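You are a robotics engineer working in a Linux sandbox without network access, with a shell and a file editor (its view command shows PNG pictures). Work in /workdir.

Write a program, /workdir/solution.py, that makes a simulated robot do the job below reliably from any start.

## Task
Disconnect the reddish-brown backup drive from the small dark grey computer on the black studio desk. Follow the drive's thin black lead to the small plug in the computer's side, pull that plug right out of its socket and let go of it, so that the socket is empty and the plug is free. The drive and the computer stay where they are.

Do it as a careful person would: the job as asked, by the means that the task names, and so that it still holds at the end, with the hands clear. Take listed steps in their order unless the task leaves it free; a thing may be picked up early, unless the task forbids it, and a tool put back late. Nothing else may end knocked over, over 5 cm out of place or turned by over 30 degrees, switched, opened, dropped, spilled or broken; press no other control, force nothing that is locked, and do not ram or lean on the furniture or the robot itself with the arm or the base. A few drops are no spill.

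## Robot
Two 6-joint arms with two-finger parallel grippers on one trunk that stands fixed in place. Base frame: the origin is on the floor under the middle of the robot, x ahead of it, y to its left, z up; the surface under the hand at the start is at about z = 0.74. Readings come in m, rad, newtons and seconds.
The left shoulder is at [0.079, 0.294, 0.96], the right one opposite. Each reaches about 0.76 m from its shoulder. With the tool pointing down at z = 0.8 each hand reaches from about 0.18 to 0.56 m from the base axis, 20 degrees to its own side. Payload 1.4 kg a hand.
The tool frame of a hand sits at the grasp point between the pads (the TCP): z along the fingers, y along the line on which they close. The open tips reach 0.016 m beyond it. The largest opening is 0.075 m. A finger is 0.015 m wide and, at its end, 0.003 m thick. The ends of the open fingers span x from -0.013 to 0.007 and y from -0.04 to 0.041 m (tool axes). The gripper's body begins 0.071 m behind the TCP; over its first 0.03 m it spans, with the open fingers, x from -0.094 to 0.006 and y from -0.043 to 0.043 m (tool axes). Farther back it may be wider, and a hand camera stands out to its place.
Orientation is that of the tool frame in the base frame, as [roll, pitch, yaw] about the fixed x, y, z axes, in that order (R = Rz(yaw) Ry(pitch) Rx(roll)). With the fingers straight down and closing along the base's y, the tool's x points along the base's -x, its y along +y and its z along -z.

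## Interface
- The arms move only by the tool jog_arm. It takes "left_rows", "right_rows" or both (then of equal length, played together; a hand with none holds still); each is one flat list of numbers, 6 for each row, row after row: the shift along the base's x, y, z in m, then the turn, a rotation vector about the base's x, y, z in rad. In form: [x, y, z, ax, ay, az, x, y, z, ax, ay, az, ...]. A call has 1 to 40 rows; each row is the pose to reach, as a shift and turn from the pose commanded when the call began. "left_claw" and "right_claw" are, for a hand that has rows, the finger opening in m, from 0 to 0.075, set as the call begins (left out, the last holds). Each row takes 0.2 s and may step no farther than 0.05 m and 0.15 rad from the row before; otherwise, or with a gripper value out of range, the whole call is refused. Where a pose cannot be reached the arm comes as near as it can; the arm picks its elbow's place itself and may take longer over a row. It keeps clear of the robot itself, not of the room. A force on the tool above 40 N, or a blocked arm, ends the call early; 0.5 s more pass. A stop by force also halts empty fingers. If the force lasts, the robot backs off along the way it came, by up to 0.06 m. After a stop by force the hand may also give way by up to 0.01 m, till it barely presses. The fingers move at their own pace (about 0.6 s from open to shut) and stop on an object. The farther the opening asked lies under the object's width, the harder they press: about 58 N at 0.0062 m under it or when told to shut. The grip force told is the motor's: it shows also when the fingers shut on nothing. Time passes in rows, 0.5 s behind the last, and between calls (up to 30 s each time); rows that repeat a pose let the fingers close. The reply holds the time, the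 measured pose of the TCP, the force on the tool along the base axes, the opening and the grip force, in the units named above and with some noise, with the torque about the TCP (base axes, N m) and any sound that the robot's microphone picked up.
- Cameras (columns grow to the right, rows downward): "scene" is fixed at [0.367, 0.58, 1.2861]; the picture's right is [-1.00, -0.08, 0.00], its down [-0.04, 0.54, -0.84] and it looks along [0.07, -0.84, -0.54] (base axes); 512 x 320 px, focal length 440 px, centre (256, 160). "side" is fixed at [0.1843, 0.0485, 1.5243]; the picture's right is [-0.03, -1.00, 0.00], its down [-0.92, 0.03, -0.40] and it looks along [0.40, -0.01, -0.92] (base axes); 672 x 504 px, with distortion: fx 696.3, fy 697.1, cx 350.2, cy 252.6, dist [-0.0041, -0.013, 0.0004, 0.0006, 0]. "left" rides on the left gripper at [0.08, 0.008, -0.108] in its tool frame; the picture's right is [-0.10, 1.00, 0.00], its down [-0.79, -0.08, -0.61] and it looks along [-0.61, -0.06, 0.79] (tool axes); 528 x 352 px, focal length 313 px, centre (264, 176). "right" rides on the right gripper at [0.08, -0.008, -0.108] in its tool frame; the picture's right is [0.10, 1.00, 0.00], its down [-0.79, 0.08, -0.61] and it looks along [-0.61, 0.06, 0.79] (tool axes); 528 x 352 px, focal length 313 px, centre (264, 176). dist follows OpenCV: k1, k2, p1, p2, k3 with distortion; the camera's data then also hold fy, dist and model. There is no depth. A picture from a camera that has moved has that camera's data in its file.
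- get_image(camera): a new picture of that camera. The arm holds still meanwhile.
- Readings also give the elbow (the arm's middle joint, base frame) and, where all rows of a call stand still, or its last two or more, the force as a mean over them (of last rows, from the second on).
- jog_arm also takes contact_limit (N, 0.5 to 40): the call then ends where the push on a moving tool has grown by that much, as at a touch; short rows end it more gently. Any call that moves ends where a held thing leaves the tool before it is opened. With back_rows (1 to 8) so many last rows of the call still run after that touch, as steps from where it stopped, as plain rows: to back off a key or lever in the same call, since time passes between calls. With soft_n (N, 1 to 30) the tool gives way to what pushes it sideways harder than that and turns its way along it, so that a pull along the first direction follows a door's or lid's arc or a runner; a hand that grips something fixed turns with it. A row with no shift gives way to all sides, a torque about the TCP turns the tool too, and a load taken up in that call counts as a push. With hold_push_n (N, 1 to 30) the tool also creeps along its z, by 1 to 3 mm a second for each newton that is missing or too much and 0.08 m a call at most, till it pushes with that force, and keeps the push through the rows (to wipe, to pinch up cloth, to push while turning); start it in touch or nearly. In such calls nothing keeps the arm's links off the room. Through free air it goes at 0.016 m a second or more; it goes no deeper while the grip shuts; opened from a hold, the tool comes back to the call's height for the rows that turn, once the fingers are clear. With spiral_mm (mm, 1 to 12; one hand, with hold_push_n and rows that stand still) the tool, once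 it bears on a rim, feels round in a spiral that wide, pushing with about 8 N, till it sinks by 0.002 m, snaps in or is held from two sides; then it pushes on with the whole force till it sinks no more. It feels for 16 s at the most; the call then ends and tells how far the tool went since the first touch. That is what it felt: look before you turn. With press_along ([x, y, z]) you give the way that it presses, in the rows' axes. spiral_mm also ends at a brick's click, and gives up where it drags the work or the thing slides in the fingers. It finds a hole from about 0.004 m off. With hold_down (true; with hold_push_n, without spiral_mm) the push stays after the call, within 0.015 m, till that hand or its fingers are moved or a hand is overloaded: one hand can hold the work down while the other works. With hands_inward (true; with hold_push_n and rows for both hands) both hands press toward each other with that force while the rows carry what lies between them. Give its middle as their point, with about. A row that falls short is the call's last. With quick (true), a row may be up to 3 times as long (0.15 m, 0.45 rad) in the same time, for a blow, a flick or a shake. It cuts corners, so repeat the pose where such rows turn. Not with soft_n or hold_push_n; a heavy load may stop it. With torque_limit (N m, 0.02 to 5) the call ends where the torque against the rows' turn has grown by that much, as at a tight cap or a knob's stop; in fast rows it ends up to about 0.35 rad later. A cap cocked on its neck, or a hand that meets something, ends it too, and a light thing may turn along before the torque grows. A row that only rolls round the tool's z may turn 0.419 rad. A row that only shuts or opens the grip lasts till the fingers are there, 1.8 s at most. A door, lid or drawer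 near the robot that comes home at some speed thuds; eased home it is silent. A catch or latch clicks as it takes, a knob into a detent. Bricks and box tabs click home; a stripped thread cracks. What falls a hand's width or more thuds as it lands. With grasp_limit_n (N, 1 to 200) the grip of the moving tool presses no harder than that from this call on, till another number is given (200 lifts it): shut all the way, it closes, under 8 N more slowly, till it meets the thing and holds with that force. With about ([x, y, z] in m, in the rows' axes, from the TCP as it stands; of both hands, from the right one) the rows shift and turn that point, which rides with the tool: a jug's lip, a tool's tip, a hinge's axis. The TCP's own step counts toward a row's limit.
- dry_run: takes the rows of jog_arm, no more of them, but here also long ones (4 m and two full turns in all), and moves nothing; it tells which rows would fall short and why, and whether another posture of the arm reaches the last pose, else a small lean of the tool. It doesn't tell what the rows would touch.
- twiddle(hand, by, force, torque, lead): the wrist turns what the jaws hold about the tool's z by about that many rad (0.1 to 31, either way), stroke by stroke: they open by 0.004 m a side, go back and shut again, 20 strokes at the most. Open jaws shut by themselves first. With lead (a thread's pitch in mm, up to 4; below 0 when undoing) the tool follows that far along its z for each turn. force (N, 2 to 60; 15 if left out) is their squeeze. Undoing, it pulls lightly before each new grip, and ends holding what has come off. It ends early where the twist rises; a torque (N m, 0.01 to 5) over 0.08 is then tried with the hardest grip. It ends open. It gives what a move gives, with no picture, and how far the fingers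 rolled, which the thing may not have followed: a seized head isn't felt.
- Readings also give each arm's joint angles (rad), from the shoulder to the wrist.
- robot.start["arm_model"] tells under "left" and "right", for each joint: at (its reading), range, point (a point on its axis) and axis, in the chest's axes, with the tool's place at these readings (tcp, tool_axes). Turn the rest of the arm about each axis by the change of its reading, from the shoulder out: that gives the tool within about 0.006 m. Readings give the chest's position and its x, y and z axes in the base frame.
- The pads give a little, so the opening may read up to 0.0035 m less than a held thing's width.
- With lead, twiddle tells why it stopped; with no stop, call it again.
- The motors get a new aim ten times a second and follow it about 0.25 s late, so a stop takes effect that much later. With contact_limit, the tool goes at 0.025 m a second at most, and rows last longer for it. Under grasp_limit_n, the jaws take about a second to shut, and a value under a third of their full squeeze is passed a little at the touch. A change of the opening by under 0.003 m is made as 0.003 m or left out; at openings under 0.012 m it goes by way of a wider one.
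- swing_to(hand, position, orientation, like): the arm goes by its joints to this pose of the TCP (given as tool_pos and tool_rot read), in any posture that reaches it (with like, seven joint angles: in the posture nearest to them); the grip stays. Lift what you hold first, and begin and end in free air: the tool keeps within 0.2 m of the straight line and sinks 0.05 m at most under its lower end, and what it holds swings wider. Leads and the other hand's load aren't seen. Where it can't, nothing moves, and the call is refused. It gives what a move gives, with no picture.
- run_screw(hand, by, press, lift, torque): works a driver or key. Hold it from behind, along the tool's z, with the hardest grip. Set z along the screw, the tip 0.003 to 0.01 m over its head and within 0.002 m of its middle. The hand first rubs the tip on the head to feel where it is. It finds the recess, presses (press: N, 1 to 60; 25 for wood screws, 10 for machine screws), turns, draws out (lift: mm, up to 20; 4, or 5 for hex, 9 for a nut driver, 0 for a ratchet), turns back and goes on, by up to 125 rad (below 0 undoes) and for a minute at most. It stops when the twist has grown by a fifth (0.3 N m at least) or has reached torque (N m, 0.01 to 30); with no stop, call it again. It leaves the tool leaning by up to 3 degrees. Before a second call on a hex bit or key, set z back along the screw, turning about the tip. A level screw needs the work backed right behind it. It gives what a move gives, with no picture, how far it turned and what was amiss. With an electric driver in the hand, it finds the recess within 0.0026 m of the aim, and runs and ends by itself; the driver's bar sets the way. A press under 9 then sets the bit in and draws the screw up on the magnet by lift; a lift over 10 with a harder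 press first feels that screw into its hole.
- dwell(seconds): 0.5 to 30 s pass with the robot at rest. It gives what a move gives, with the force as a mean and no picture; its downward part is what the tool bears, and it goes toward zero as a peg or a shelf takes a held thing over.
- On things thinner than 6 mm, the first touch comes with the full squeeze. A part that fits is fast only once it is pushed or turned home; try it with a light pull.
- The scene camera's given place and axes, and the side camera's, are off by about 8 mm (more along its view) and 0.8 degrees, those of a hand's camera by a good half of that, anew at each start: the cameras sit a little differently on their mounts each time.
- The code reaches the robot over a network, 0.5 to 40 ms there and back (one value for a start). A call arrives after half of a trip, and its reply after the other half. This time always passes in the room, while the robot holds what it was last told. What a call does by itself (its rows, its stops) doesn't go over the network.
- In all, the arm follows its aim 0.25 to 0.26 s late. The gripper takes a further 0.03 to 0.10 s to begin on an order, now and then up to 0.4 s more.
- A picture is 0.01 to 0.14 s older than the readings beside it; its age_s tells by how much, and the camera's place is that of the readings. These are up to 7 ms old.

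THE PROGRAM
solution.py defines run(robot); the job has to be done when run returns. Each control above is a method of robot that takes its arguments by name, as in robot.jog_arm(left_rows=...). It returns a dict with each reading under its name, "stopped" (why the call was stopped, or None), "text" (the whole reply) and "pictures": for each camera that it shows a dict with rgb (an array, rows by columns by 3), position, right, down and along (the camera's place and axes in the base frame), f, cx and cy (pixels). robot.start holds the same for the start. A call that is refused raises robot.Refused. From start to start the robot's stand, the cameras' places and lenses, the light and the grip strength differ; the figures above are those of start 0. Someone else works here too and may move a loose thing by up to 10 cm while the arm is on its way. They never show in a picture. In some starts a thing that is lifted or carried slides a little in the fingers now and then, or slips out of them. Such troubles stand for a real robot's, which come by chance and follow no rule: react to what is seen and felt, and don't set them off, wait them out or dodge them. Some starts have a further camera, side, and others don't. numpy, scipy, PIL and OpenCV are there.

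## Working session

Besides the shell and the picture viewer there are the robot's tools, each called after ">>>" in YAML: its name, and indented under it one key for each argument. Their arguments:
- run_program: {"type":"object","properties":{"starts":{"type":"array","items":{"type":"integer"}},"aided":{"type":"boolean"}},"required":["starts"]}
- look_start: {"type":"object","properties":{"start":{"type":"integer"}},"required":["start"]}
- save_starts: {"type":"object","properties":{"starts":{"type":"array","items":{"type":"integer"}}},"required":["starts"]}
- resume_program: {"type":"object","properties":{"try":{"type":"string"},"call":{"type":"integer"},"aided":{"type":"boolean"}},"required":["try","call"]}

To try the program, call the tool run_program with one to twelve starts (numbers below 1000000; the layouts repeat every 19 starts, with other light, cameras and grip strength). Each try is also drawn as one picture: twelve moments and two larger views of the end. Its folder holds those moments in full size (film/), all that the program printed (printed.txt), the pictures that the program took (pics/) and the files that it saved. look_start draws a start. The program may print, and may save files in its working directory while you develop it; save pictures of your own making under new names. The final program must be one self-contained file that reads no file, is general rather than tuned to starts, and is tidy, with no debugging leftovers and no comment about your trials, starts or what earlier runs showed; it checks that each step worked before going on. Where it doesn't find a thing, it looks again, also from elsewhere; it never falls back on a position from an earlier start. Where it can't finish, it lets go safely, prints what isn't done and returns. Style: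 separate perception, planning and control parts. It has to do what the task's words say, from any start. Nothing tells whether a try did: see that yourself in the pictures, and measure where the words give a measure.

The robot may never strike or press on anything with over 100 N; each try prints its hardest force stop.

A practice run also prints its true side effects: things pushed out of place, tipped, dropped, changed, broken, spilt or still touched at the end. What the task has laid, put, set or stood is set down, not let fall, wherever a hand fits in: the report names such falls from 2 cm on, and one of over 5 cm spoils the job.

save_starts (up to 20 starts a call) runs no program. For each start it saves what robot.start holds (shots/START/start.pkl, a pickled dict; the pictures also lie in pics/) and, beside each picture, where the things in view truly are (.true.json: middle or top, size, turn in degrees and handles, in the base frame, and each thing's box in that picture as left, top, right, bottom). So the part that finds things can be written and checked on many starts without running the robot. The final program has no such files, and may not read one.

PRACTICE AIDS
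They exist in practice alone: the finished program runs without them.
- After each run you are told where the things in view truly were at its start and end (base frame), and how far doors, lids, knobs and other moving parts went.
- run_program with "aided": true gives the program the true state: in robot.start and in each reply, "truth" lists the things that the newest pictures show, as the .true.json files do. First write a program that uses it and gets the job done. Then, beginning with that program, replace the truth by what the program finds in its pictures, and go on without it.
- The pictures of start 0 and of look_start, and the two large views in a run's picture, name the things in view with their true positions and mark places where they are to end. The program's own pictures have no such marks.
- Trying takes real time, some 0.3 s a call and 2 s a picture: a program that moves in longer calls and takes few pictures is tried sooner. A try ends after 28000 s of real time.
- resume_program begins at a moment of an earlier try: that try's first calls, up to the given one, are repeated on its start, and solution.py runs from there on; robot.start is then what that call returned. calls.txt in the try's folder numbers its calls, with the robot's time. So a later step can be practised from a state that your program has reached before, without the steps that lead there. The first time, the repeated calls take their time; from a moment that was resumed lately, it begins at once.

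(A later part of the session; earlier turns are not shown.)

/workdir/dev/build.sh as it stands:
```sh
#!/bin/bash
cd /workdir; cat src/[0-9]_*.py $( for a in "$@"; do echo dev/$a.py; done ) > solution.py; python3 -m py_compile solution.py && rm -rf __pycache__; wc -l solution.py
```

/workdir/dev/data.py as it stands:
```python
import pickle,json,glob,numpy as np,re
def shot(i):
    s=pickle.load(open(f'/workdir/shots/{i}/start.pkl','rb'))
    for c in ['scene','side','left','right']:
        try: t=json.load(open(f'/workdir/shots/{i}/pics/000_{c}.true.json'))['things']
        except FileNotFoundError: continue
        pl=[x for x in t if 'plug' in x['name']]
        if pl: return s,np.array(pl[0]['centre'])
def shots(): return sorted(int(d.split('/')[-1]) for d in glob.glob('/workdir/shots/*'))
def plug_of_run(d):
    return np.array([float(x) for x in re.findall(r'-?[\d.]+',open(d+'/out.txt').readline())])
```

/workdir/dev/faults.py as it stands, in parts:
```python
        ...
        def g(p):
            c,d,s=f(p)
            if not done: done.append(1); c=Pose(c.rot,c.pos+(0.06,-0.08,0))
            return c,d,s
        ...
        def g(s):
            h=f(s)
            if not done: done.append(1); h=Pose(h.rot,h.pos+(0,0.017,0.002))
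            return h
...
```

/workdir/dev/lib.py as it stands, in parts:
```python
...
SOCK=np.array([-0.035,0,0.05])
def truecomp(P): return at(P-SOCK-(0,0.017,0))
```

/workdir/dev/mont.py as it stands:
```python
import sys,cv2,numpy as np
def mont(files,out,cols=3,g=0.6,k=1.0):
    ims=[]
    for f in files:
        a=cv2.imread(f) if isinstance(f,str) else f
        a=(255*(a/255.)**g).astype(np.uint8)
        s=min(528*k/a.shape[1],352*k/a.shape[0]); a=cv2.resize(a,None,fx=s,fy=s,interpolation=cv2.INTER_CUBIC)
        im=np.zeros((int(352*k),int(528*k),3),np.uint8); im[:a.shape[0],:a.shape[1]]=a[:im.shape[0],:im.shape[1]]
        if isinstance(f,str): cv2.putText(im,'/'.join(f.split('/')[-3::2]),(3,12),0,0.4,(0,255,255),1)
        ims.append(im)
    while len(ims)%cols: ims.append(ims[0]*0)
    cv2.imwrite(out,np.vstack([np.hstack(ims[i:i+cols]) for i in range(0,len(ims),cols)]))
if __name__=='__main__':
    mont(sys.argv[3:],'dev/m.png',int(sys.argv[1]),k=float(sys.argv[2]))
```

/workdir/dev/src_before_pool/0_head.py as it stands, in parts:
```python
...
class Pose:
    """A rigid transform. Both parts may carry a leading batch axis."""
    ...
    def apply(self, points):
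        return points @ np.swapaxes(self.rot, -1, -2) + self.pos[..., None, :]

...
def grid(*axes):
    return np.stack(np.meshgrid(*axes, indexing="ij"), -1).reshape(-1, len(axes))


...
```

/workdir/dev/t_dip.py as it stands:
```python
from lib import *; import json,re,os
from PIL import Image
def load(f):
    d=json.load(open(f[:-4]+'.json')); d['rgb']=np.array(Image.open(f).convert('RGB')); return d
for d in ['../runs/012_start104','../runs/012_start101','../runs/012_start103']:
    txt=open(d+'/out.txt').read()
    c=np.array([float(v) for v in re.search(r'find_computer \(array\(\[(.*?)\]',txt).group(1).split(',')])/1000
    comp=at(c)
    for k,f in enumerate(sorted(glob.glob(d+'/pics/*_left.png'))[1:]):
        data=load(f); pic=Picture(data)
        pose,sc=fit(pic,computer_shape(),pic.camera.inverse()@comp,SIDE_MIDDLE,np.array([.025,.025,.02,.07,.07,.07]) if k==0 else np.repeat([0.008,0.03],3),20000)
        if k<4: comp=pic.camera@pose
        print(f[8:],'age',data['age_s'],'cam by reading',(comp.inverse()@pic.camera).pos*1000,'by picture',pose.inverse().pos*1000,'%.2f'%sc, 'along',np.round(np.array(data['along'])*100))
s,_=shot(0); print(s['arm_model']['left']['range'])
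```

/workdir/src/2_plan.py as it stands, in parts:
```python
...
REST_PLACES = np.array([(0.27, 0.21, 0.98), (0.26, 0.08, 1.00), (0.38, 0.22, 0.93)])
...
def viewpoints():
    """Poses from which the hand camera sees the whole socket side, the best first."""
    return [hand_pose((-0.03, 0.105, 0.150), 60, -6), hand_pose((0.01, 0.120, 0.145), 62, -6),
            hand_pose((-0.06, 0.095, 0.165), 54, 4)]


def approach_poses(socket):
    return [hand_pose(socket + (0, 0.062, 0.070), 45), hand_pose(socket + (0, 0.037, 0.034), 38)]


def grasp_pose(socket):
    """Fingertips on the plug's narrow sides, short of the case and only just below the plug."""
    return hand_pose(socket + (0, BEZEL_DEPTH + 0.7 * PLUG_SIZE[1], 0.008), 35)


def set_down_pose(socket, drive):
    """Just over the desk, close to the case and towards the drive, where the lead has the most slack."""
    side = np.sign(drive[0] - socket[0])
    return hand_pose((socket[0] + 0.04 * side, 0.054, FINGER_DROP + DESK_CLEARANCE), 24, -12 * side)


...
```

>>> run_program:
  starts: [107,37,15,16,18]

```text
start 107: the program ran to its end; ended at 66 s after 41 calls; force stops 0; side effects: none; picture: runs/016_start107/film.png
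truly, at the start (base frame, m): backup drive plug middle [0.535, -0.018, 0.79], turned 81.0 degrees; space bar middle [0.325, 0.16, 0.753], slid to -0.0 (shut 0.0, open 0.003); typing key m middle [0.346, 0.128, 0.753], slid to -0.0 (shut 0.0, open 0.002); typing key n middle [0.346, 0.149, 0.753], slid to -0.0 (shut 0.0, open 0.002); typing key comma middle [0.346, 0.106, 0.753], slid to -0.0 (shut 0.0, open 0.002); typing key b middle [0.346, 0.171, 0.753], slid to -0.0 (shut 0.0, open 0.002); typing key j middle [0.366, 0.134, 0.753], slid to -0.0 (shut 0.0, open 0.002); typing key full stop middle [0.346, 0.085, 0.753], slid to -0.0 (shut 0.0, open 0.002); typing key k middle [0.366, 0.112, 0.753], slid to -0.0 (shut 0.0, open 0.002); trackpad middle [0.368, -0.275, 0.744], turned -93.0 degrees; typing key h middle [0.366, 0.155, 0.753], slid to -0.0 (shut 0.0, open 0.002); typing key l middle [0.366, 0.091, 0.753], slid to -0.0 (shut 0.0, open 0.002); typing key v middle [0.346, 0.192, 0.753], slid to -0.0 (shut 0.0, open 0.002); backup start button middle [0.576, -0.22, 0.889], slid to -0.0 (shut 0.0, open 0.003); typing key g middle [0.366, 0.177, 0.753], slid to -0.0 (shut 0.0, open 0.002); typing key solidus middle [0.346, 0.063, 0.753], slid to -0.0 (shut 0.0, open 0.002)
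truly, at the end (base frame, m): backup drive plug middle [0.575, -0.008, 0.748], turned 158.0 degrees; typing key e middle [0.386, 0.226, 0.753], slid to -0.0 (shut 0.0, open 0.002); typing key d middle [0.366, 0.22, 0.753], slid to -0.0 (shut 0.0, open 0.002); typing key r middle [0.386, 0.204, 0.753], slid to -0.0 (shut 0.0, open 0.002); typing key s middle [0.366, 0.241, 0.753], slid to -0.0 (shut 0.0, open 0.002); typing key w middle [0.386, 0.247, 0.753], slid to -0.0 (shut 0.0, open 0.002); typing key three middle [0.406, 0.232, 0.753], slid to -0.0 (shut 0.0, open 0.002); typing key four middle [0.406, 0.21, 0.753], slid to -0.0 (shut 0.0, open 0.002); typing key f middle [0.366, 0.198, 0.753], slid to -0.0 (shut 0.0, open 0.002); typing key two middle [0.406, 0.253, 0.753], slid to -0.0 (shut 0.0, open 0.002); typing key t middle [0.386, 0.183, 0.753], slid to -0.0 (shut 0.0, open 0.002); typing key five middle [0.406, 0.189, 0.753], slid to -0.0 (shut 0.0, open 0.002); typing key a middle [0.366, 0.263, 0.753], slid to -0.0 (shut 0.0, open 0.002); typing key q middle [0.386, 0.269, 0.753], slid to -0.0 (shut 0.0, open 0.002); typing key v middle [0.346, 0.192, 0.753], slid to -0.0 (shut 0.0, open 0.002); typing key g middle [0.366, 0.177, 0.753], slid to -0.0 (shut 0.0, open 0.002)
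truly, parts that move: space bar slides from 0 (shut) to 3 (open) mm: -0 at the start, -0 to -0 on the way, -0 at the end; typing key m slides from 0 (shut) to 2 (open) mm: -0 at the start, -0 to -0 on the way, -0 at the end; typing key n slides from 0 (shut) to 2 (open) mm: -0 at the start, -0 to -0 on the way, -0 at the end; typing key comma slides from 0 (shut) to 2 (open) mm: -0 at the start, -0 to -0 on the way, -0 at the end; typing key b slides from 0 (shut) to 2 (open) mm: -0 at the start, -0 to -0 on the way, -0 at the end; typing key j slides from 0 (shut) to 2 (open) mm: -0 at the start, -0 to -0 on the way, -0 at the end; typing key full stop slides from 0 (shut) to 2 (open) mm: -0 at the start, -0 to -0 on the way, -0 at the end; typing key k slides from 0 (shut) to 2 (open) mm: -0 at the start, -0 to -0 on the way, -0 at the end
FAULT noside
Trouble: no plug was found in the computer's side.
Trouble: the hand does not follow.
The socket is empty and the plug is free.

start 37: the program ran to its end; ended at 44 s after 30 calls; force stops 0; side effects: none; picture: runs/016_start37/film.png
truly, at the start (base frame, m): backup drive plug middle [0.485, -0.018, 0.79], turned 81.0 degrees; typing key seven middle [0.356, 0.146, 0.753], slid to -0.0 (shut 0.0, open 0.002); typing key eight middle [0.356, 0.124, 0.753], slid to -0.0 (shut 0.0, open 0.002); typing key six middle [0.356, 0.167, 0.753], slid to -0.0 (shut 0.0, open 0.002); typing key u middle [0.336, 0.14, 0.753], slid to -0.0 (shut 0.0, open 0.002); typing key nine middle [0.356, 0.103, 0.753], slid to -0.0 (shut 0.0, open 0.002); typing key i middle [0.336, 0.118, 0.753], slid to -0.0 (shut 0.0, open 0.002); typing key y middle [0.336, 0.161, 0.753], slid to -0.0 (shut 0.0,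 open 0.002); typing key five middle [0.356, 0.189, 0.753], slid to -0.0 (shut 0.0, open 0.002); typing key j middle [0.316, 0.134, 0.753], slid to -0.0 (shut 0.0, open 0.002); typing key o middle [0.336, 0.097, 0.753], slid to -0.0 (shut 0.0, open 0.002); typing key t middle [0.336, 0.183, 0.753], slid to -0.0 (shut 0.0, open 0.002); typing key h middle [0.316, 0.155, 0.753], slid to -0.0 (shut 0.0, open 0.002); typing key zero middle [0.356, 0.081, 0.753], slid to -0.0 (shut 0.0, open 0.002); typing key k middle [0.316, 0.112, 0.753], slid to -0.0 (shut 0.0, open 0.002); typing key g middle [0.316, 0.177, 0.753], slid to -0.0 (shut 0.0, open 0.002)
truly, at the end (base frame, m): backup drive plug middle [0.527, -0.004, 0.748], turned 151.0 degrees; backup start button middle [0.526, -0.22, 0.889], slid to -0.0 (shut 0.0, open 0.003); backup drive middle [0.56, -0.17, 0.912], turned -90.0 degrees; trackpad middle [0.318, -0.275, 0.744], turned -93.0 degrees; computer middle [0.52, -0.15, 0.797], turned -90.0 degrees; typing key full stop middle [0.296, 0.085, 0.753], slid to -0.0 (shut 0.0, open 0.002); typing key solidus middle [0.296, 0.063, 0.753], slid to -0.0 (shut 0.0, open 0.002); lock key middle [0.35, -0.045, 0.753], slid to -0.0 (shut 0.0, open 0.003); typing key comma middle [0.296, 0.106, 0.753], slid to -0.0 (shut 0.0, open 0.002); typing key semicolon middle [0.316, 0.069, 0.753], slid to -0.0 (shut 0.0, open 0.002); typing key l middle [0.316, 0.091, 0.753], slid to -0.0 (shut 0.0, open 0.002); typing key m middle [0.296, 0.128, 0.753], slid to -0.0 (shut 0.0, open 0.002); typing key k middle [0.316, 0.112, 0.753], slid to -0.0 (shut 0.0, open 0.002); typing key p middle [0.336, 0.075, 0.753], slid to -0.0 (shut 0.0, open 0.002); typing key o middle [0.336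, 0.097, 0.753], slid to -0.0 (shut 0.0, open 0.002); typing key j middle [0.316, 0.134, 0.753], slid to -0.0 (shut 0.0, open 0.002)
truly, parts that move: typing key seven slides from 0 (shut) to 2 (open) mm: -0 at the start, -0 to -0 on the way, -0 at the end; typing key eight slides from 0 (shut) to 2 (open) mm: -0 at the start, -0 to -0 on the way, -0 at the end; typing key six slides from 0 (shut) to 2 (open) mm: -0 at the start, -0 to -0 on the way, -0 at the end; typing key u slides from 0 (shut) to 2 (open) mm: -0 at the start, -0 to -0 on the way, -0 at the end; typing key nine slides from 0 (shut) to 2 (open) mm: -0 at the start, -0 to -0 on the way, -0 at the end; typing key i slides from 0 (shut) to 2 (open) mm: -0 at the start, -0 to -0 on the way, -0 at the end; typing key y slides from 0 (shut) to 2 (open) mm: -0 at the start, -0 to -0 on the way, -0 at the end; typing key five slides from 0 (shut) to 2 (open) mm: -0 at the start, -0 to -0 on the way, -0 at the end
FAULT noside
Trouble: the computer with the drive on it was not found.
The socket is empty and the plug is free.

start 15: the program ran to its end; ended at 59 s after 38 calls; force stops 0; side effects: none; picture: runs/016_start15/film.png
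truly, at the start (base frame, m): backup drive plug middle [0.485, -0.018, 0.79], turned 81.0 degrees; typing key n middle [0.296, 0.149, 0.753], slid to -0.0 (shut 0.0, open 0.002); typing key h middle [0.316, 0.155, 0.753], slid to -0.0 (shut 0.0, open 0.002); typing key b middle [0.296, 0.171, 0.753], slid to -0.0 (shut 0.0, open 0.002); typing key j middle [0.316, 0.134, 0.753], slid to -0.0 (shut 0.0, open 0.002); typing key m middle [0.296, 0.128, 0.753], slid to -0.0 (shut 0.0, open 0.002); space bar middle [0.275, 0.16, 0.753], slid to -0.0 (shut 0.0, open 0.003); typing key g middle [0.316, 0.177, 0.753], slid to -0.0 (shut 0.0, open 0.002); typing key u middle [0.336, 0.14, 0.753], slid to -0.0 (shut 0.0, open 0.002); typing key y middle [0.336, 0.161, 0.753], slid to -0.0 (shut 0.0, open 0.002); typing key k middle [0.316, 0.112, 0.753], slid to -0.0 (shut 0.0, open 0.002); typing key v middle [0.296, 0.192, 0.753], slid to -0.0 (shut 0.0, open 0.002); typing key comma middle [0.296, 0.106, 0.753], slid to -0.0 (shut 0.0, open 0.002); typing key i middle [0.336, 0.118, 0.753], slid to -0.0 (shut 0.0, open 0.002); typing key t middle [0.336, 0.183, 0.753], slid to -0.0 (shut 0.0, open 0.002); typing key f middle [0.316, 0.198, 0.753], slid to -0.0 (shut 0.0, open 0.002)
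truly, at the end (base frame, m): backup drive plug middle [0.525, -0.001, 0.748], turned 149.0 degrees; typing key full stop middle [0.296, 0.085, 0.753], slid to -0.0 (shut 0.0, open 0.002); typing key solidus middle [0.296, 0.063, 0.753], slid to -0.0 (shut 0.0, open 0.002); typing key comma middle [0.296, 0.106, 0.753], slid to -0.0 (shut 0.0, open 0.002); typing key l middle [0.316, 0.091, 0.753], slid to -0.0 (shut 0.0, open 0.002); typing key semicolon middle [0.316, 0.069, 0.753], slid to -0.0 (shut 0.0, open 0.002); typing key m middle [0.296, 0.128, 0.753], slid to -0.0 (shut 0.0, open 0.002); typing key k middle [0.316, 0.112, 0.753], slid to -0.0 (shut 0.0, open 0.002); typing key p middle [0.336, 0.075, 0.753], slid to -0.0 (shut 0.0, open 0.002); typing key o middle [0.336, 0.097, 0.753], slid to -0.0 (shut 0.0, open 0.002); typing key j middle [0.316, 0.134, 0.753], slid to -0.0 (shut 0.0, open 0.002); typing key n middle [0.296, 0.149, 0.753], slid to -0.0 (shut 0.0, open 0.002); typing key left square bracket middle [0.336, 0.054, 0.753], slid to -0.0 (shut 0.0, open 0.002); space bar middle [0.275, 0.16, 0.753], slid to -0.0 (shut 0.0, open 0.003); typing key i middle [0.336, 0.118, 0.753], slid to -0.0 (shut 0.0, open 0.002); computer keyboard middle [0.315, 0.11, 0.745], turned -90.0 degrees
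truly, parts that move: typing key n slides from 0 (shut) to 2 (open) mm: -0 at the start, -0 to -0 on the way, -0 at the end; typing key h slides from 0 (shut) to 2 (open) mm: -0 at the start, -0 to -0 on the way, -0 at the end; typing key b slides from 0 (shut) to 2 (open) mm: -0 at the start, -0 to -0 on the way, -0 at the end; typing key j slides from 0 (shut) to 2 (open) mm: -0 at the start, -0 to -0 on the way, -0 at the end; typing key m slides from 0 (shut) to 2 (open) mm: -0 at the start, -0 to -0 on the way, -0 at the end; space bar slides from 0 (shut) to 3 (open) mm: -0 at the start, -0 to -0 on the way, -0 at the end; typing key g slides from 0 (shut) to 2 (open) mm: -0 at the start, -0 to -0 on the way, -0 at the end; typing key u slides from 0 (shut) to 2 (open) mm: -0 at the start, -0 to -0 on the way, -0 at the end
FAULT moved
Trouble: no plug was found in the computer's side.
The socket is empty and the plug is free.

start 16: the program ran to its end; ended at 44 s after 28 calls; force stops 0; side effects: none; picture: runs/016_start16/film.png
truly, at the start (base frame, m): backup drive plug middle [0.485, -0.018, 0.79], turned 81.0 degrees; typing key full stop middle [0.296, 0.085, 0.753], slid to -0.0 (shut 0.0, open 0.002); typing key solidus middle [0.296, 0.063, 0.753], slid to -0.0 (shut 0.0, open 0.002); typing key comma middle [0.296, 0.106, 0.753], slid to -0.0 (shut 0.0, open 0.002); typing key m middle [0.296, 0.128, 0.753], slid to -0.0 (shut 0.0, open 0.002); typing key l middle [0.316, 0.091, 0.753], slid to -0.0 (shut 0.0, open 0.002); typing key semicolon middle [0.316, 0.069, 0.753], slid to -0.0 (shut 0.0, open 0.002); typing key k middle [0.316, 0.112, 0.753], slid to -0.0 (shut 0.0, open 0.002); typing key n middle [0.296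, 0.149, 0.753], slid to -0.0 (shut 0.0, open 0.002); typing key j middle [0.316, 0.134, 0.753], slid to -0.0 (shut 0.0, open 0.002); space bar middle [0.275, 0.16, 0.753], slid to -0.0 (shut 0.0, open 0.003); typing key p middle [0.336, 0.075, 0.753], slid to -0.0 (shut 0.0, open 0.002); typing key o middle [0.336, 0.097, 0.753], slid to -0.0 (shut 0.0, open 0.002); typing key left square bracket middle [0.336, 0.054, 0.753], slid to -0.0 (shut 0.0, open 0.002); typing key i middle [0.336, 0.118, 0.753], slid to -0.0 (shut 0.0, open 0.002); computer keyboard middle [0.315, 0.11, 0.745], turned -90.0 degrees
truly, at the end (base frame, m): backup drive plug middle [0.524, -0.009, 0.747], turned 151.0 degrees; typing key c middle [0.296, 0.214, 0.753], slid to -0.0 (shut 0.0, open 0.002); typing key v middle [0.296, 0.192, 0.753], slid to -0.0 (shut 0.0, open 0.002); typing key x middle [0.296, 0.235, 0.753], slid to -0.0 (shut 0.0, open 0.002); typing key b middle [0.296, 0.171, 0.753], slid to -0.0 (shut 0.0, open 0.002); typing key f middle [0.316, 0.198, 0.753], slid to -0.0 (shut 0.0, open 0.002); space bar middle [0.275, 0.16, 0.753], slid to -0.0 (shut 0.0, open 0.003); typing key d middle [0.316, 0.22, 0.753], slid to -0.0 (shut 0.0, open 0.002); typing key g middle [0.316, 0.177, 0.753], slid to -0.0 (shut 0.0, open 0.002); typing key s middle [0.316, 0.241, 0.753], slid to -0.0 (shut 0.0, open 0.002); typing key z middle [0.296, 0.257, 0.753], slid to -0.0 (shut 0.0, open 0.002); typing key n middle [0.296, 0.149, 0.753], slid to -0.0 (shut 0.0, open 0.002); typing key r middle [0.336, 0.204, 0.753], slid to -0.0 (shut 0.0, open 0.002); typing key h middle [0.316, 0.155, 0.753], slid to -0.0 (shut 0.0, open 0.002); typing key e middle [0.336, 0.226, 0.753], slid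 to -0.0 (shut 0.0, open 0.002); typing key t middle [0.336, 0.183, 0.753], slid to -0.0 (shut 0.0, open 0.002)
truly, parts that move: typing key full stop slides from 0 (shut) to 2 (open) mm: -0 at the start, -0 to -0 on the way, -0 at the end; typing key solidus slides from 0 (shut) to 2 (open) mm: -0 at the start, -0 to -0 on the way, -0 at the end; typing key comma slides from 0 (shut) to 2 (open) mm: -0 at the start, -0 to -0 on the way, -0 at the end; typing key m slides from 0 (shut) to 2 (open) mm: -0 at the start, -0 to -0 on the way, -0 at the end; typing key l slides from 0 (shut) to 2 (open) mm: -0 at the start, -0 to -0 on the way, -0 at the end; typing key semicolon slides from 0 (shut) to 2 (open) mm: -0 at the start, -0 to -0 on the way, -0 at the end; typing key k slides from 0 (shut) to 2 (open) mm: -0 at the start, -0 to -0 on the way, -0 at the end; typing key n slides from 0 (shut) to 2 (open) mm: -0 at the start, -0 to -0 on the way, -0 at the end
FAULT shallow
The socket is empty and the plug is free.

start 18: the program ran to its end; ended at 54 s after 38 calls; force stops 0; side effects: none; picture: runs/016_start18/film.png
truly, at the start (base frame, m): backup drive plug middle [0.485, -0.018, 0.79], turned 81.0 degrees; typing key six middle [0.356, 0.167, 0.753], slid to -0.0 (shut 0.0, open 0.002); typing key seven middle [0.356, 0.146, 0.753], slid to -0.0 (shut 0.0, open 0.002); typing key y middle [0.336, 0.161, 0.753], slid to -0.0 (shut 0.0, open 0.002); typing key five middle [0.356, 0.189, 0.753], slid to -0.0 (shut 0.0, open 0.002); typing key u middle [0.336, 0.14, 0.753], slid to -0.0 (shut 0.0, open 0.002); typing key t middle [0.336, 0.183, 0.753], slid to -0.0 (shut 0.0, open 0.002); typing key eight middle [0.356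, 0.124, 0.753], slid to -0.0 (shut 0.0, open 0.002); typing key h middle [0.316, 0.155, 0.753], slid to -0.0 (shut 0.0, open 0.002); typing key g middle [0.316, 0.177, 0.753], slid to -0.0 (shut 0.0, open 0.002); typing key i middle [0.336, 0.118, 0.753], slid to -0.0 (shut 0.0, open 0.002); typing key four middle [0.356, 0.21, 0.753], slid to -0.0 (shut 0.0, open 0.002); typing key r middle [0.336, 0.204, 0.753], slid to -0.0 (shut 0.0, open 0.002); typing key j middle [0.316, 0.134, 0.753], slid to -0.0 (shut 0.0, open 0.002); typing key nine middle [0.356, 0.103, 0.753], slid to -0.0 (shut 0.0, open 0.002); typing key f middle [0.316, 0.198, 0.753], slid to -0.0 (shut 0.0, open 0.002)
truly, at the end (base frame, m): backup drive plug middle [0.53, -0.014, 0.748], turned 166.0 degrees; typing key full stop middle [0.296, 0.085, 0.753], slid to -0.0 (shut 0.0, open 0.002); typing key solidus middle [0.296, 0.063, 0.753], slid to -0.0 (shut 0.0, open 0.002); typing key comma middle [0.296, 0.106, 0.753], slid to -0.0 (shut 0.0, open 0.002); typing key semicolon middle [0.316, 0.069, 0.753], slid to -0.0 (shut 0.0, open 0.002); typing key l middle [0.316, 0.091, 0.753], slid to -0.0 (shut 0.0, open 0.002); typing key m middle [0.296, 0.128, 0.753], slid to -0.0 (shut 0.0, open 0.002); typing key k middle [0.316, 0.112, 0.753], slid to -0.0 (shut 0.0, open 0.002); typing key p middle [0.336, 0.075, 0.753], slid to -0.0 (shut 0.0, open 0.002); typing key o middle [0.336, 0.097, 0.753], slid to -0.0 (shut 0.0, open 0.002); typing key left square bracket middle [0.336, 0.054, 0.753], slid to -0.0 (shut 0.0, open 0.002); typing key j middle [0.316, 0.134, 0.753], slid to -0.0 (shut 0.0, open 0.002); typing key n middle [0.296, 0.149, 0.753], slid to -0.0 (shut 0.0, open 0.002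); space bar middle [0.275, 0.16, 0.753], slid to -0.0 (shut 0.0, open 0.003); typing key i middle [0.336, 0.118, 0.753], slid to -0.0 (shut 0.0, open 0.002); typing key right square bracket middle [0.336, 0.032, 0.753], slid to -0.0 (shut 0.0, open 0.002)
truly, parts that move: typing key six slides from 0 (shut) to 2 (open) mm: -0 at the start, -0 to -0 on the way, -0 at the end; typing key seven slides from 0 (shut) to 2 (open) mm: -0 at the start, -0 to -0 on the way, -0 at the end; typing key y slides from 0 (shut) to 2 (open) mm: -0 at the start, -0 to -0 on the way, -0 at the end; typing key five slides from 0 (shut) to 2 (open) mm: -0 at the start, -0 to -0 on the way, -0 at the end; typing key u slides from 0 (shut) to 2 (open) mm: -0 at the start, -0 to -0 on the way, -0 at the end; typing key t slides from 0 (shut) to 2 (open) mm: -0 at the start, -0 to -0 on the way, -0 at the end; typing key eight slides from 0 (shut) to 2 (open) mm: -0 at the start, -0 to -0 on the way, -0 at the end; typing key h slides from 0 (shut) to 2 (open) mm: -0 at the start, -0 to -0 on the way, -0 at the end
FAULT drop
Trouble: the plug is not between the fingers.
The socket is empty and the plug is free.
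```

```bash
cd /workdir; dev/build.sh; sed -n '1,/== approach/p' runs/016_start107/out.txt | grep -v '^     fit' | cut -c1-180; echo; sed -n '1,/== withdraw/p' runs/016_start15/out.txt | grep -v '^     fit' | cut -c1-180; python3 dev/mont.py 3 0.8 $(ls runs/016_start107/pics/*_scene.png | head -3) $(ls runs/016_start107/pics/*_left.png | sed -n 2,4p)
```

```text
739 solution.py
== locate
     find_computer (array([568.4, -11.8, 740. ]), array([ 142.6, -129. ]), 0.31)
   SCORE computer 0.31
== find_plug
   jog [260.8 -35.2 -92.2] 5.5 hand [-31.5 103.9 150. ] lean 58 close [-7.9 -6. ] strain [ 1.7  0.6 -0. ] F [5.8, -0.2, -0.1] op 0.075 j5,7 1.274 1.442
   SCORE side 0.45
   jog [44.3  4.  -5. ] 7.4 hand [  9.7 120.7 142.4] lean 62 close [-15.9  -7.6] strain [ 0.1 -0.8  2.6] F [-5.1, 0.1, 0.9] op 0.075 j5,7 0.96 1.703
   SCORE side 0.36
   jog [-74.1  -5.5  22.6] 9.8 hand [-57.5  98.2 162.4] lean 55 close [-5.7 -0.3] strain [-3.3 -2.3  2.6] F [5.5, 0.8, -1.1] op 0.075 j5,7 1.4 1.407
   SCORE side 0.46
== withdraw
   jog [-270.1  111.6   77.6] 14.5 hand [-347.1  129.9  245.6] lean 0 close [55.1 -0.5] strain [-0.4  1.5 -5.6] F [3.0, -1.2, 2.0] op 0.075 j5,7 1.333 0.337
== locate
     find_computer (array([ 356.4, -457.6,  740. ]), array([-92.2, -46.7]), 0.3)
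   SCORE computer 0.3
== find_plug
   jog [  -0.5 -599.5  -95.6] 19.2 hand [ 94.3 265.8 182. ] lean 31 close [ 50.1 -18.5] strain [  -4.5 -203.2  -32. ] F [-4.3, 11.2, 0.8] op 0.0746 j5,7 0.414 2.005
== withdraw
   jog [-14.4 267.8  78. ] 21.9 hand [229.4 484.1 256.9] lean 1 close [45.2 -1.6] strain [ 6.7 11.9  3.1] F [1.0, -1.2, 1.0] op 0.075 j5,7 1.395 0.738
== locate
     find_computer (array([569.2, -45. , 740. ]), array([  40.6, -145.1]), 0.44)
   SCORE computer 0.44
== find_plug
   jog [ 285.8   -8.1 -106.9] 26.9 hand [-30.6 105.  157.8] lean 59 close [ 6.7 -1.2] strain [ 0.6 -0.  -7.8] F [4.1, 0.7, 1.2] op 0.075 j5,7 0.991 1.639
   SCORE side 0.69
   SIGHT 26.9 hand [-35.6  90.1 158.9] lean 57 close [ 7.3 -1.8] strain [ 0.6 -0.  -7.8] F [4.1, 0.7, 1.2] op 0.075 j5,7 0.991 1.639
     find_socket (array([-35.,   0.,  49.]), 0.52)
   SCORE plug 0.52
== approach

== locate
     find_computer (array([521.8, -30.9, 740. ]), array([ 43.4, -69. ]), 0.5)
   SCORE computer 0.5
== find_plug
   jog [ 251.5 -153.  -102. ] 6.8 hand [-27.2 107.6 156.8] lean 59 close [ 5.8 -1.2] strain [-2.8 -2.5 -6.8] F [0.9, 1.0, 1.1] op 0.075 j5,7 0.841 1.878
   SCORE side 0.42
   jog [ 37.2  12.4 -11.8] 8.6 hand [  7.1 117.3 143.1] lean 63 close [ 2.9 -1.1] strain [2.9 2.7 1.9] F [-10.2, 1.2, 1.7] op 0.075 j5,7 0.857 1.941
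   SCORE side 0.47
   jog [-67.2 -22.2  21.9] 10.8 hand [-60.4  96.6 154. ] lean 53 close [2.4 1.2] strain [ 0.4 -1.6 11. ] F [5.8, -0.7, -1.6] op 0.075 j5,7 0.648 2.014
   jog [ 0.4 -1.6 11. ] 11.7 hand [-61.1  95.1 161.4] lean 53 close [2.7 0.5] strain [ 1.6 -1.7 14.6] F [4.2, -0.2, -2.5] op 0.075 j5,7 0.672 2.004
   SCORE side 0.35
== withdraw
```

View /workdir/dev/m.png

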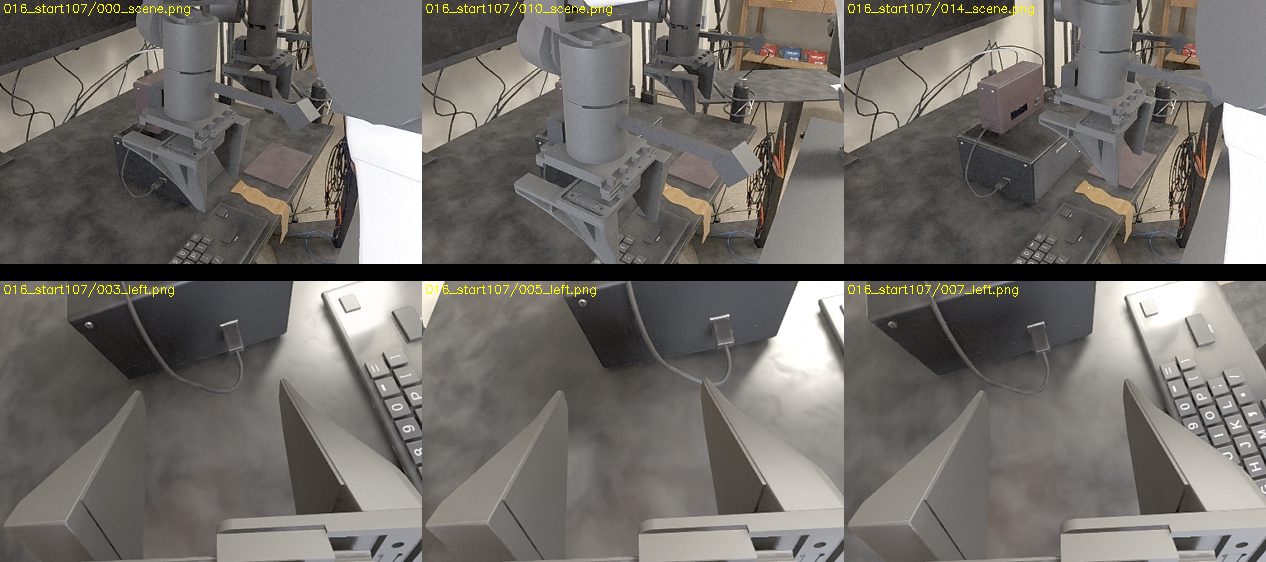

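```bash
cd /workdir/dev; python3 - <<'E'
from lib import *
np.set_printoptions(precision=2)
R=pickle.load(open('coarse2.pkl','rb'))
for name,n in(('both',2),('scene',1)):
  for w in (0.2,0.3):
    f=lambda v:v[3]+w*v[2]/n; ok=lambda v:v[4]<0.04 and v[5]<8
    good=np.sort([max([f(v) for v in r[name] if ok(v)],default=0) for r in R.values()]); bad=np.sort([max([f(v) for v in r[name] if not ok(v)],default=0) for r in R.values()])
    far=np.sort([max([f(v) for v in r[name] if v[4]>0.08],default=0) for r in R.values()])
    print(name,w,'good',good[:12],np.median(good).round(2),'bad',bad[-5:],'far',far[-5:])
P=np.array([shot(i)[0]['right_tool_pos'] for i in shots()]); L=np.array([shot(i)[0]['left_tool_pos'] for i in shots()])
print(P.min(0),P.max(0),np.linalg.norm(P-L,axis=1).min(),[np.linalg.norm(P-p,axis=1).min().round(3) for p in REST_PLACES])
from t_dip import load
E
```

```text
both 0.2 good [0.38 0.49 0.49 0.49 0.5  0.52 0.54 0.55 0.55 0.55 0.55 0.56] 0.63 bad [0.39 0.4  0.4  0.41 0.44] far [0.39 0.4  0.4  0.41 0.44]
both 0.3 good [0.4  0.53 0.54 0.55 0.56 0.57 0.58 0.6  0.6  0.61 0.61 0.61] 0.7 bad [0.43 0.44 0.44 0.45 0.46] far [0.42 0.43 0.44 0.45 0.46]
scene 0.2 good [0.   0.   0.3  0.36 0.41 0.41 0.45 0.48 0.48 0.49 0.49 0.5 ] 0.62 bad [0.37 0.38 0.38 0.39 0.44] far [0.35 0.35 0.35 0.38 0.38]
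scene 0.3 good [0.   0.   0.32 0.39 0.49 0.5  0.53 0.53 0.56 0.56 0.56 0.56] 0.7 bad [0.42 0.44 0.44 0.46 0.53] far [0.41 0.41 0.41 0.42 0.44]
[ 0.25 -0.22  0.9 ] [ 0.41 -0.07  1.02] 0.17510228439400782 [np.float64(0.275), np.float64(0.146), np.float64(0.307)]
012_start104/pics/002_left.png age 0.031 cam by reading [-60.12 153.93 281.17] by picture [-60.12 153.93 281.17] 0.66 along [  1. -37. -93.]
012_start104/pics/007_left.png age 0.023 cam by reading [-42.53  90.84 258.44] by picture [-42.53  90.84 258.44] 0.63 along [  1. -17. -98.]
012_start104/pics/011_left.png age 0.035 cam by reading [-42.05  43.63 227.58] by picture [-42.05  43.63 227.58] 0.42 along [   2.   -3. -100.]
012_start104/pics/013_left.png age 0.038 cam by reading [-44.61  24.56 210.76] by picture [-44.61  24.56 210.76] 0.35 along [   2.    3. -100.]
012_start104/pics/025_left.png age 0.044 cam by reading [-40.6   71.54 222.78] by picture [-54.37  51.59 228.54] 0.22 along [ 10.  -3. -99.]
012_start104/pics/028_left.png age 0.035 cam by reading [-17.64  27.27 157.49] by picture [-10.41  17.47 166.24] 0.08 along [ 10.  23. -97.]
012_start104/pics/030_left.png age 0.041 cam by reading [-11.52  25.18 172.73] by picture [ -8.7   24.89 172.6 ] 0.07 along [ 17.  21. -96.]
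012_start104/pics/035_left.png age 0.044 cam by reading [-27.81 159.56 288.07] by picture [-37.96 156.53 268.4 ] 0.68 along [ -6. -36. -93.]
012_start101/pics/002_left.png age 0.099 cam by reading [-26.4  158.45 281.6 ] by picture [-26.4  158.45 281.6 ] 0.67 along [  3. -38. -92.]
012_start101/pics/007_left.png age 0.119 cam by reading [-45.54  86.55 244.1 ] by picture [-45.54  86.55 244.1 ] 0.58 along [  7. -11. -99.]
012_start101/pics/011_left.png age 0.127 cam by reading [-37.61  44.67 217.84] by picture [-37.61  44.67 217.84] 0.40 along [   9.    1. -100.]
012_start101/pics/014_left.png age 0.104 cam by reading [-39.53  27.23 201.43] by picture [-39.53  27.23 201.43] 0.36 along [ 10.   6. -99.]
012_start101/pics/023_left.png age 0.115 cam by reading [-38.88  56.21 201.71] by picture [-26.81  47.09 216.39] 0.29 along [ 15.   2. -99.]
012_start101/pics/025_left.png age 0.105 cam by reading [-13.    30.51 171.91] by picture [-14.64  26.96 175.93] 0.12 along [ 21.  20. -96.]
012_start101/pics/028_left.png age 0.106 cam by reading [-13.69  31.58 166.21] by picture [ -4.5   31.7  168.28] 0.09 along [ 21.  23. -95.]
012_start101/pics/033_left.png age 0.106 cam by reading [-31.59 169.67 284.7 ] by picture [-31.96 159.87 275.96] 0.66 along [  7. -35. -93.]
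012_start103/pics/002_left.png age 0.025 cam by reading [-48.21 150.73 281.32] by picture [-48.21 150.73 281.32] 0.72 along [  3. -37. -93.]
012_start103/pics/006_left.png age 0.024 cam by reading [-46.84  86.58 249.36] by picture [-46.84  86.58 249.36] 0.64 along [  1. -14. -99.]
012_start103/pics/010_left.png age 0.026 cam by reading [-42.31  44.59 219.63] by picture [-42.31  44.59 219.63] 0.44 along [   3.    1. -100.]
012_start103/pics/018_left.png age 0.028 cam by reading [-46.17  22.21 193.15] by picture [-46.17  22.21 193.15] 0.33 along [   3.    7. -100.]
012_start103/pics/027_left.png age 0.03 cam by reading [-41.98  60.82 206.47] by picture [-47.9   60.28 207.72] 0.20 along [  10.    2. -100.]
012_start103/pics/030_left.png age 0.036 cam by reading [-15.28  27.29 175.39] by picture [  5.19  29.76 188.02] 0.17 along [ 14.  20. -97.]
012_start103/pics/032_left.png age 0.031 cam by reading [-15.69  27.68 170.57] by picture [-12.58  27.79 168.23] 0.09 along [ 13.  22. -97.]
012_start103/pics/037_left.png age 0.035 cam by reading [-31.33 163.12 277.65] by picture [-35.27 159.87 279.46] 0.70 along [  2. -34. -94.]
[[-2.58309, 3.01942], [-1.53589, 2.05949], [0.0, 0.0], [0.03491, 3.05433], [-1.53589, 1.53589], [0.03491, 3.10669], [-2.05949, 2.05949]]
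```

```bash
cd /workdir/dev; python3 - <<'E'
from lib import *
np.set_printoptions(precision=3)
body=grid([-0.094,-0.045,0.006],[-0.075,-0.04,0,0.04,0.075],[-0.071,-0.1]); fing=grid([0],[-0.04,0.04],[0.016,-0.03]); cam=grid([0.06,0.10],[-0.02,0.02],[-0.09,-0.13]); wrist=grid([-0.03,0.03],[-0.03,0.03],[-0.14,-0.2])
H=np.vstack([body,fing,cam,wrist]); out=[]
for i in shots():
    s,P=shot(i); T=truecomp(P)
    Rr=Pose(Rotation.from_euler('xyz',s['right_tool_rot']).as_matrix(),np.array(s['right_tool_pos'])); B=Rr.apply(H)
    G=[T@g for g in viewpoints()+approach_poses(SOCK)+[grasp_pose(SOCK),set_down_pose(SOCK,[0.04,0])]]
    d=[np.linalg.norm(g.apply(H)[:,None]-B,axis=2).min() for g in G]
    out.append((min(d),i,int(np.argmin(d)),min(np.linalg.norm(g.pos-Rr.pos) for g in G),Rr.pos,P[:2]))
for o in sorted(out,key=lambda o:o[0])[:8]: print(round(o[0],3),o[1],o[2],round(o[3],3),o[4],o[5])
print(min(o[3] for o in out))
E
```

```text
0.052 207 4 0.204 [ 0.366 -0.145  0.902] [ 0.485 -0.018]
0.055 35 5 0.207 [ 0.366 -0.148  0.902] [ 0.485 -0.018]
0.056 36 5 0.209 [ 0.364 -0.149  0.902] [ 0.485 -0.018]
0.057 32 5 0.21 [ 0.364 -0.151  0.902] [ 0.485 -0.018]
0.061 8 5 0.215 [ 0.362 -0.156  0.902] [ 0.485 -0.018]
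0.066 106 5 0.222 [ 0.359 -0.164  0.902] [ 0.485 -0.018]
0.071 27 5 0.227 [ 0.357 -0.169  0.902] [ 0.485 -0.018]
0.074 204 4 0.228 [ 0.314 -0.112  0.941] [ 0.485 -0.018]
0.20424622395530356
```

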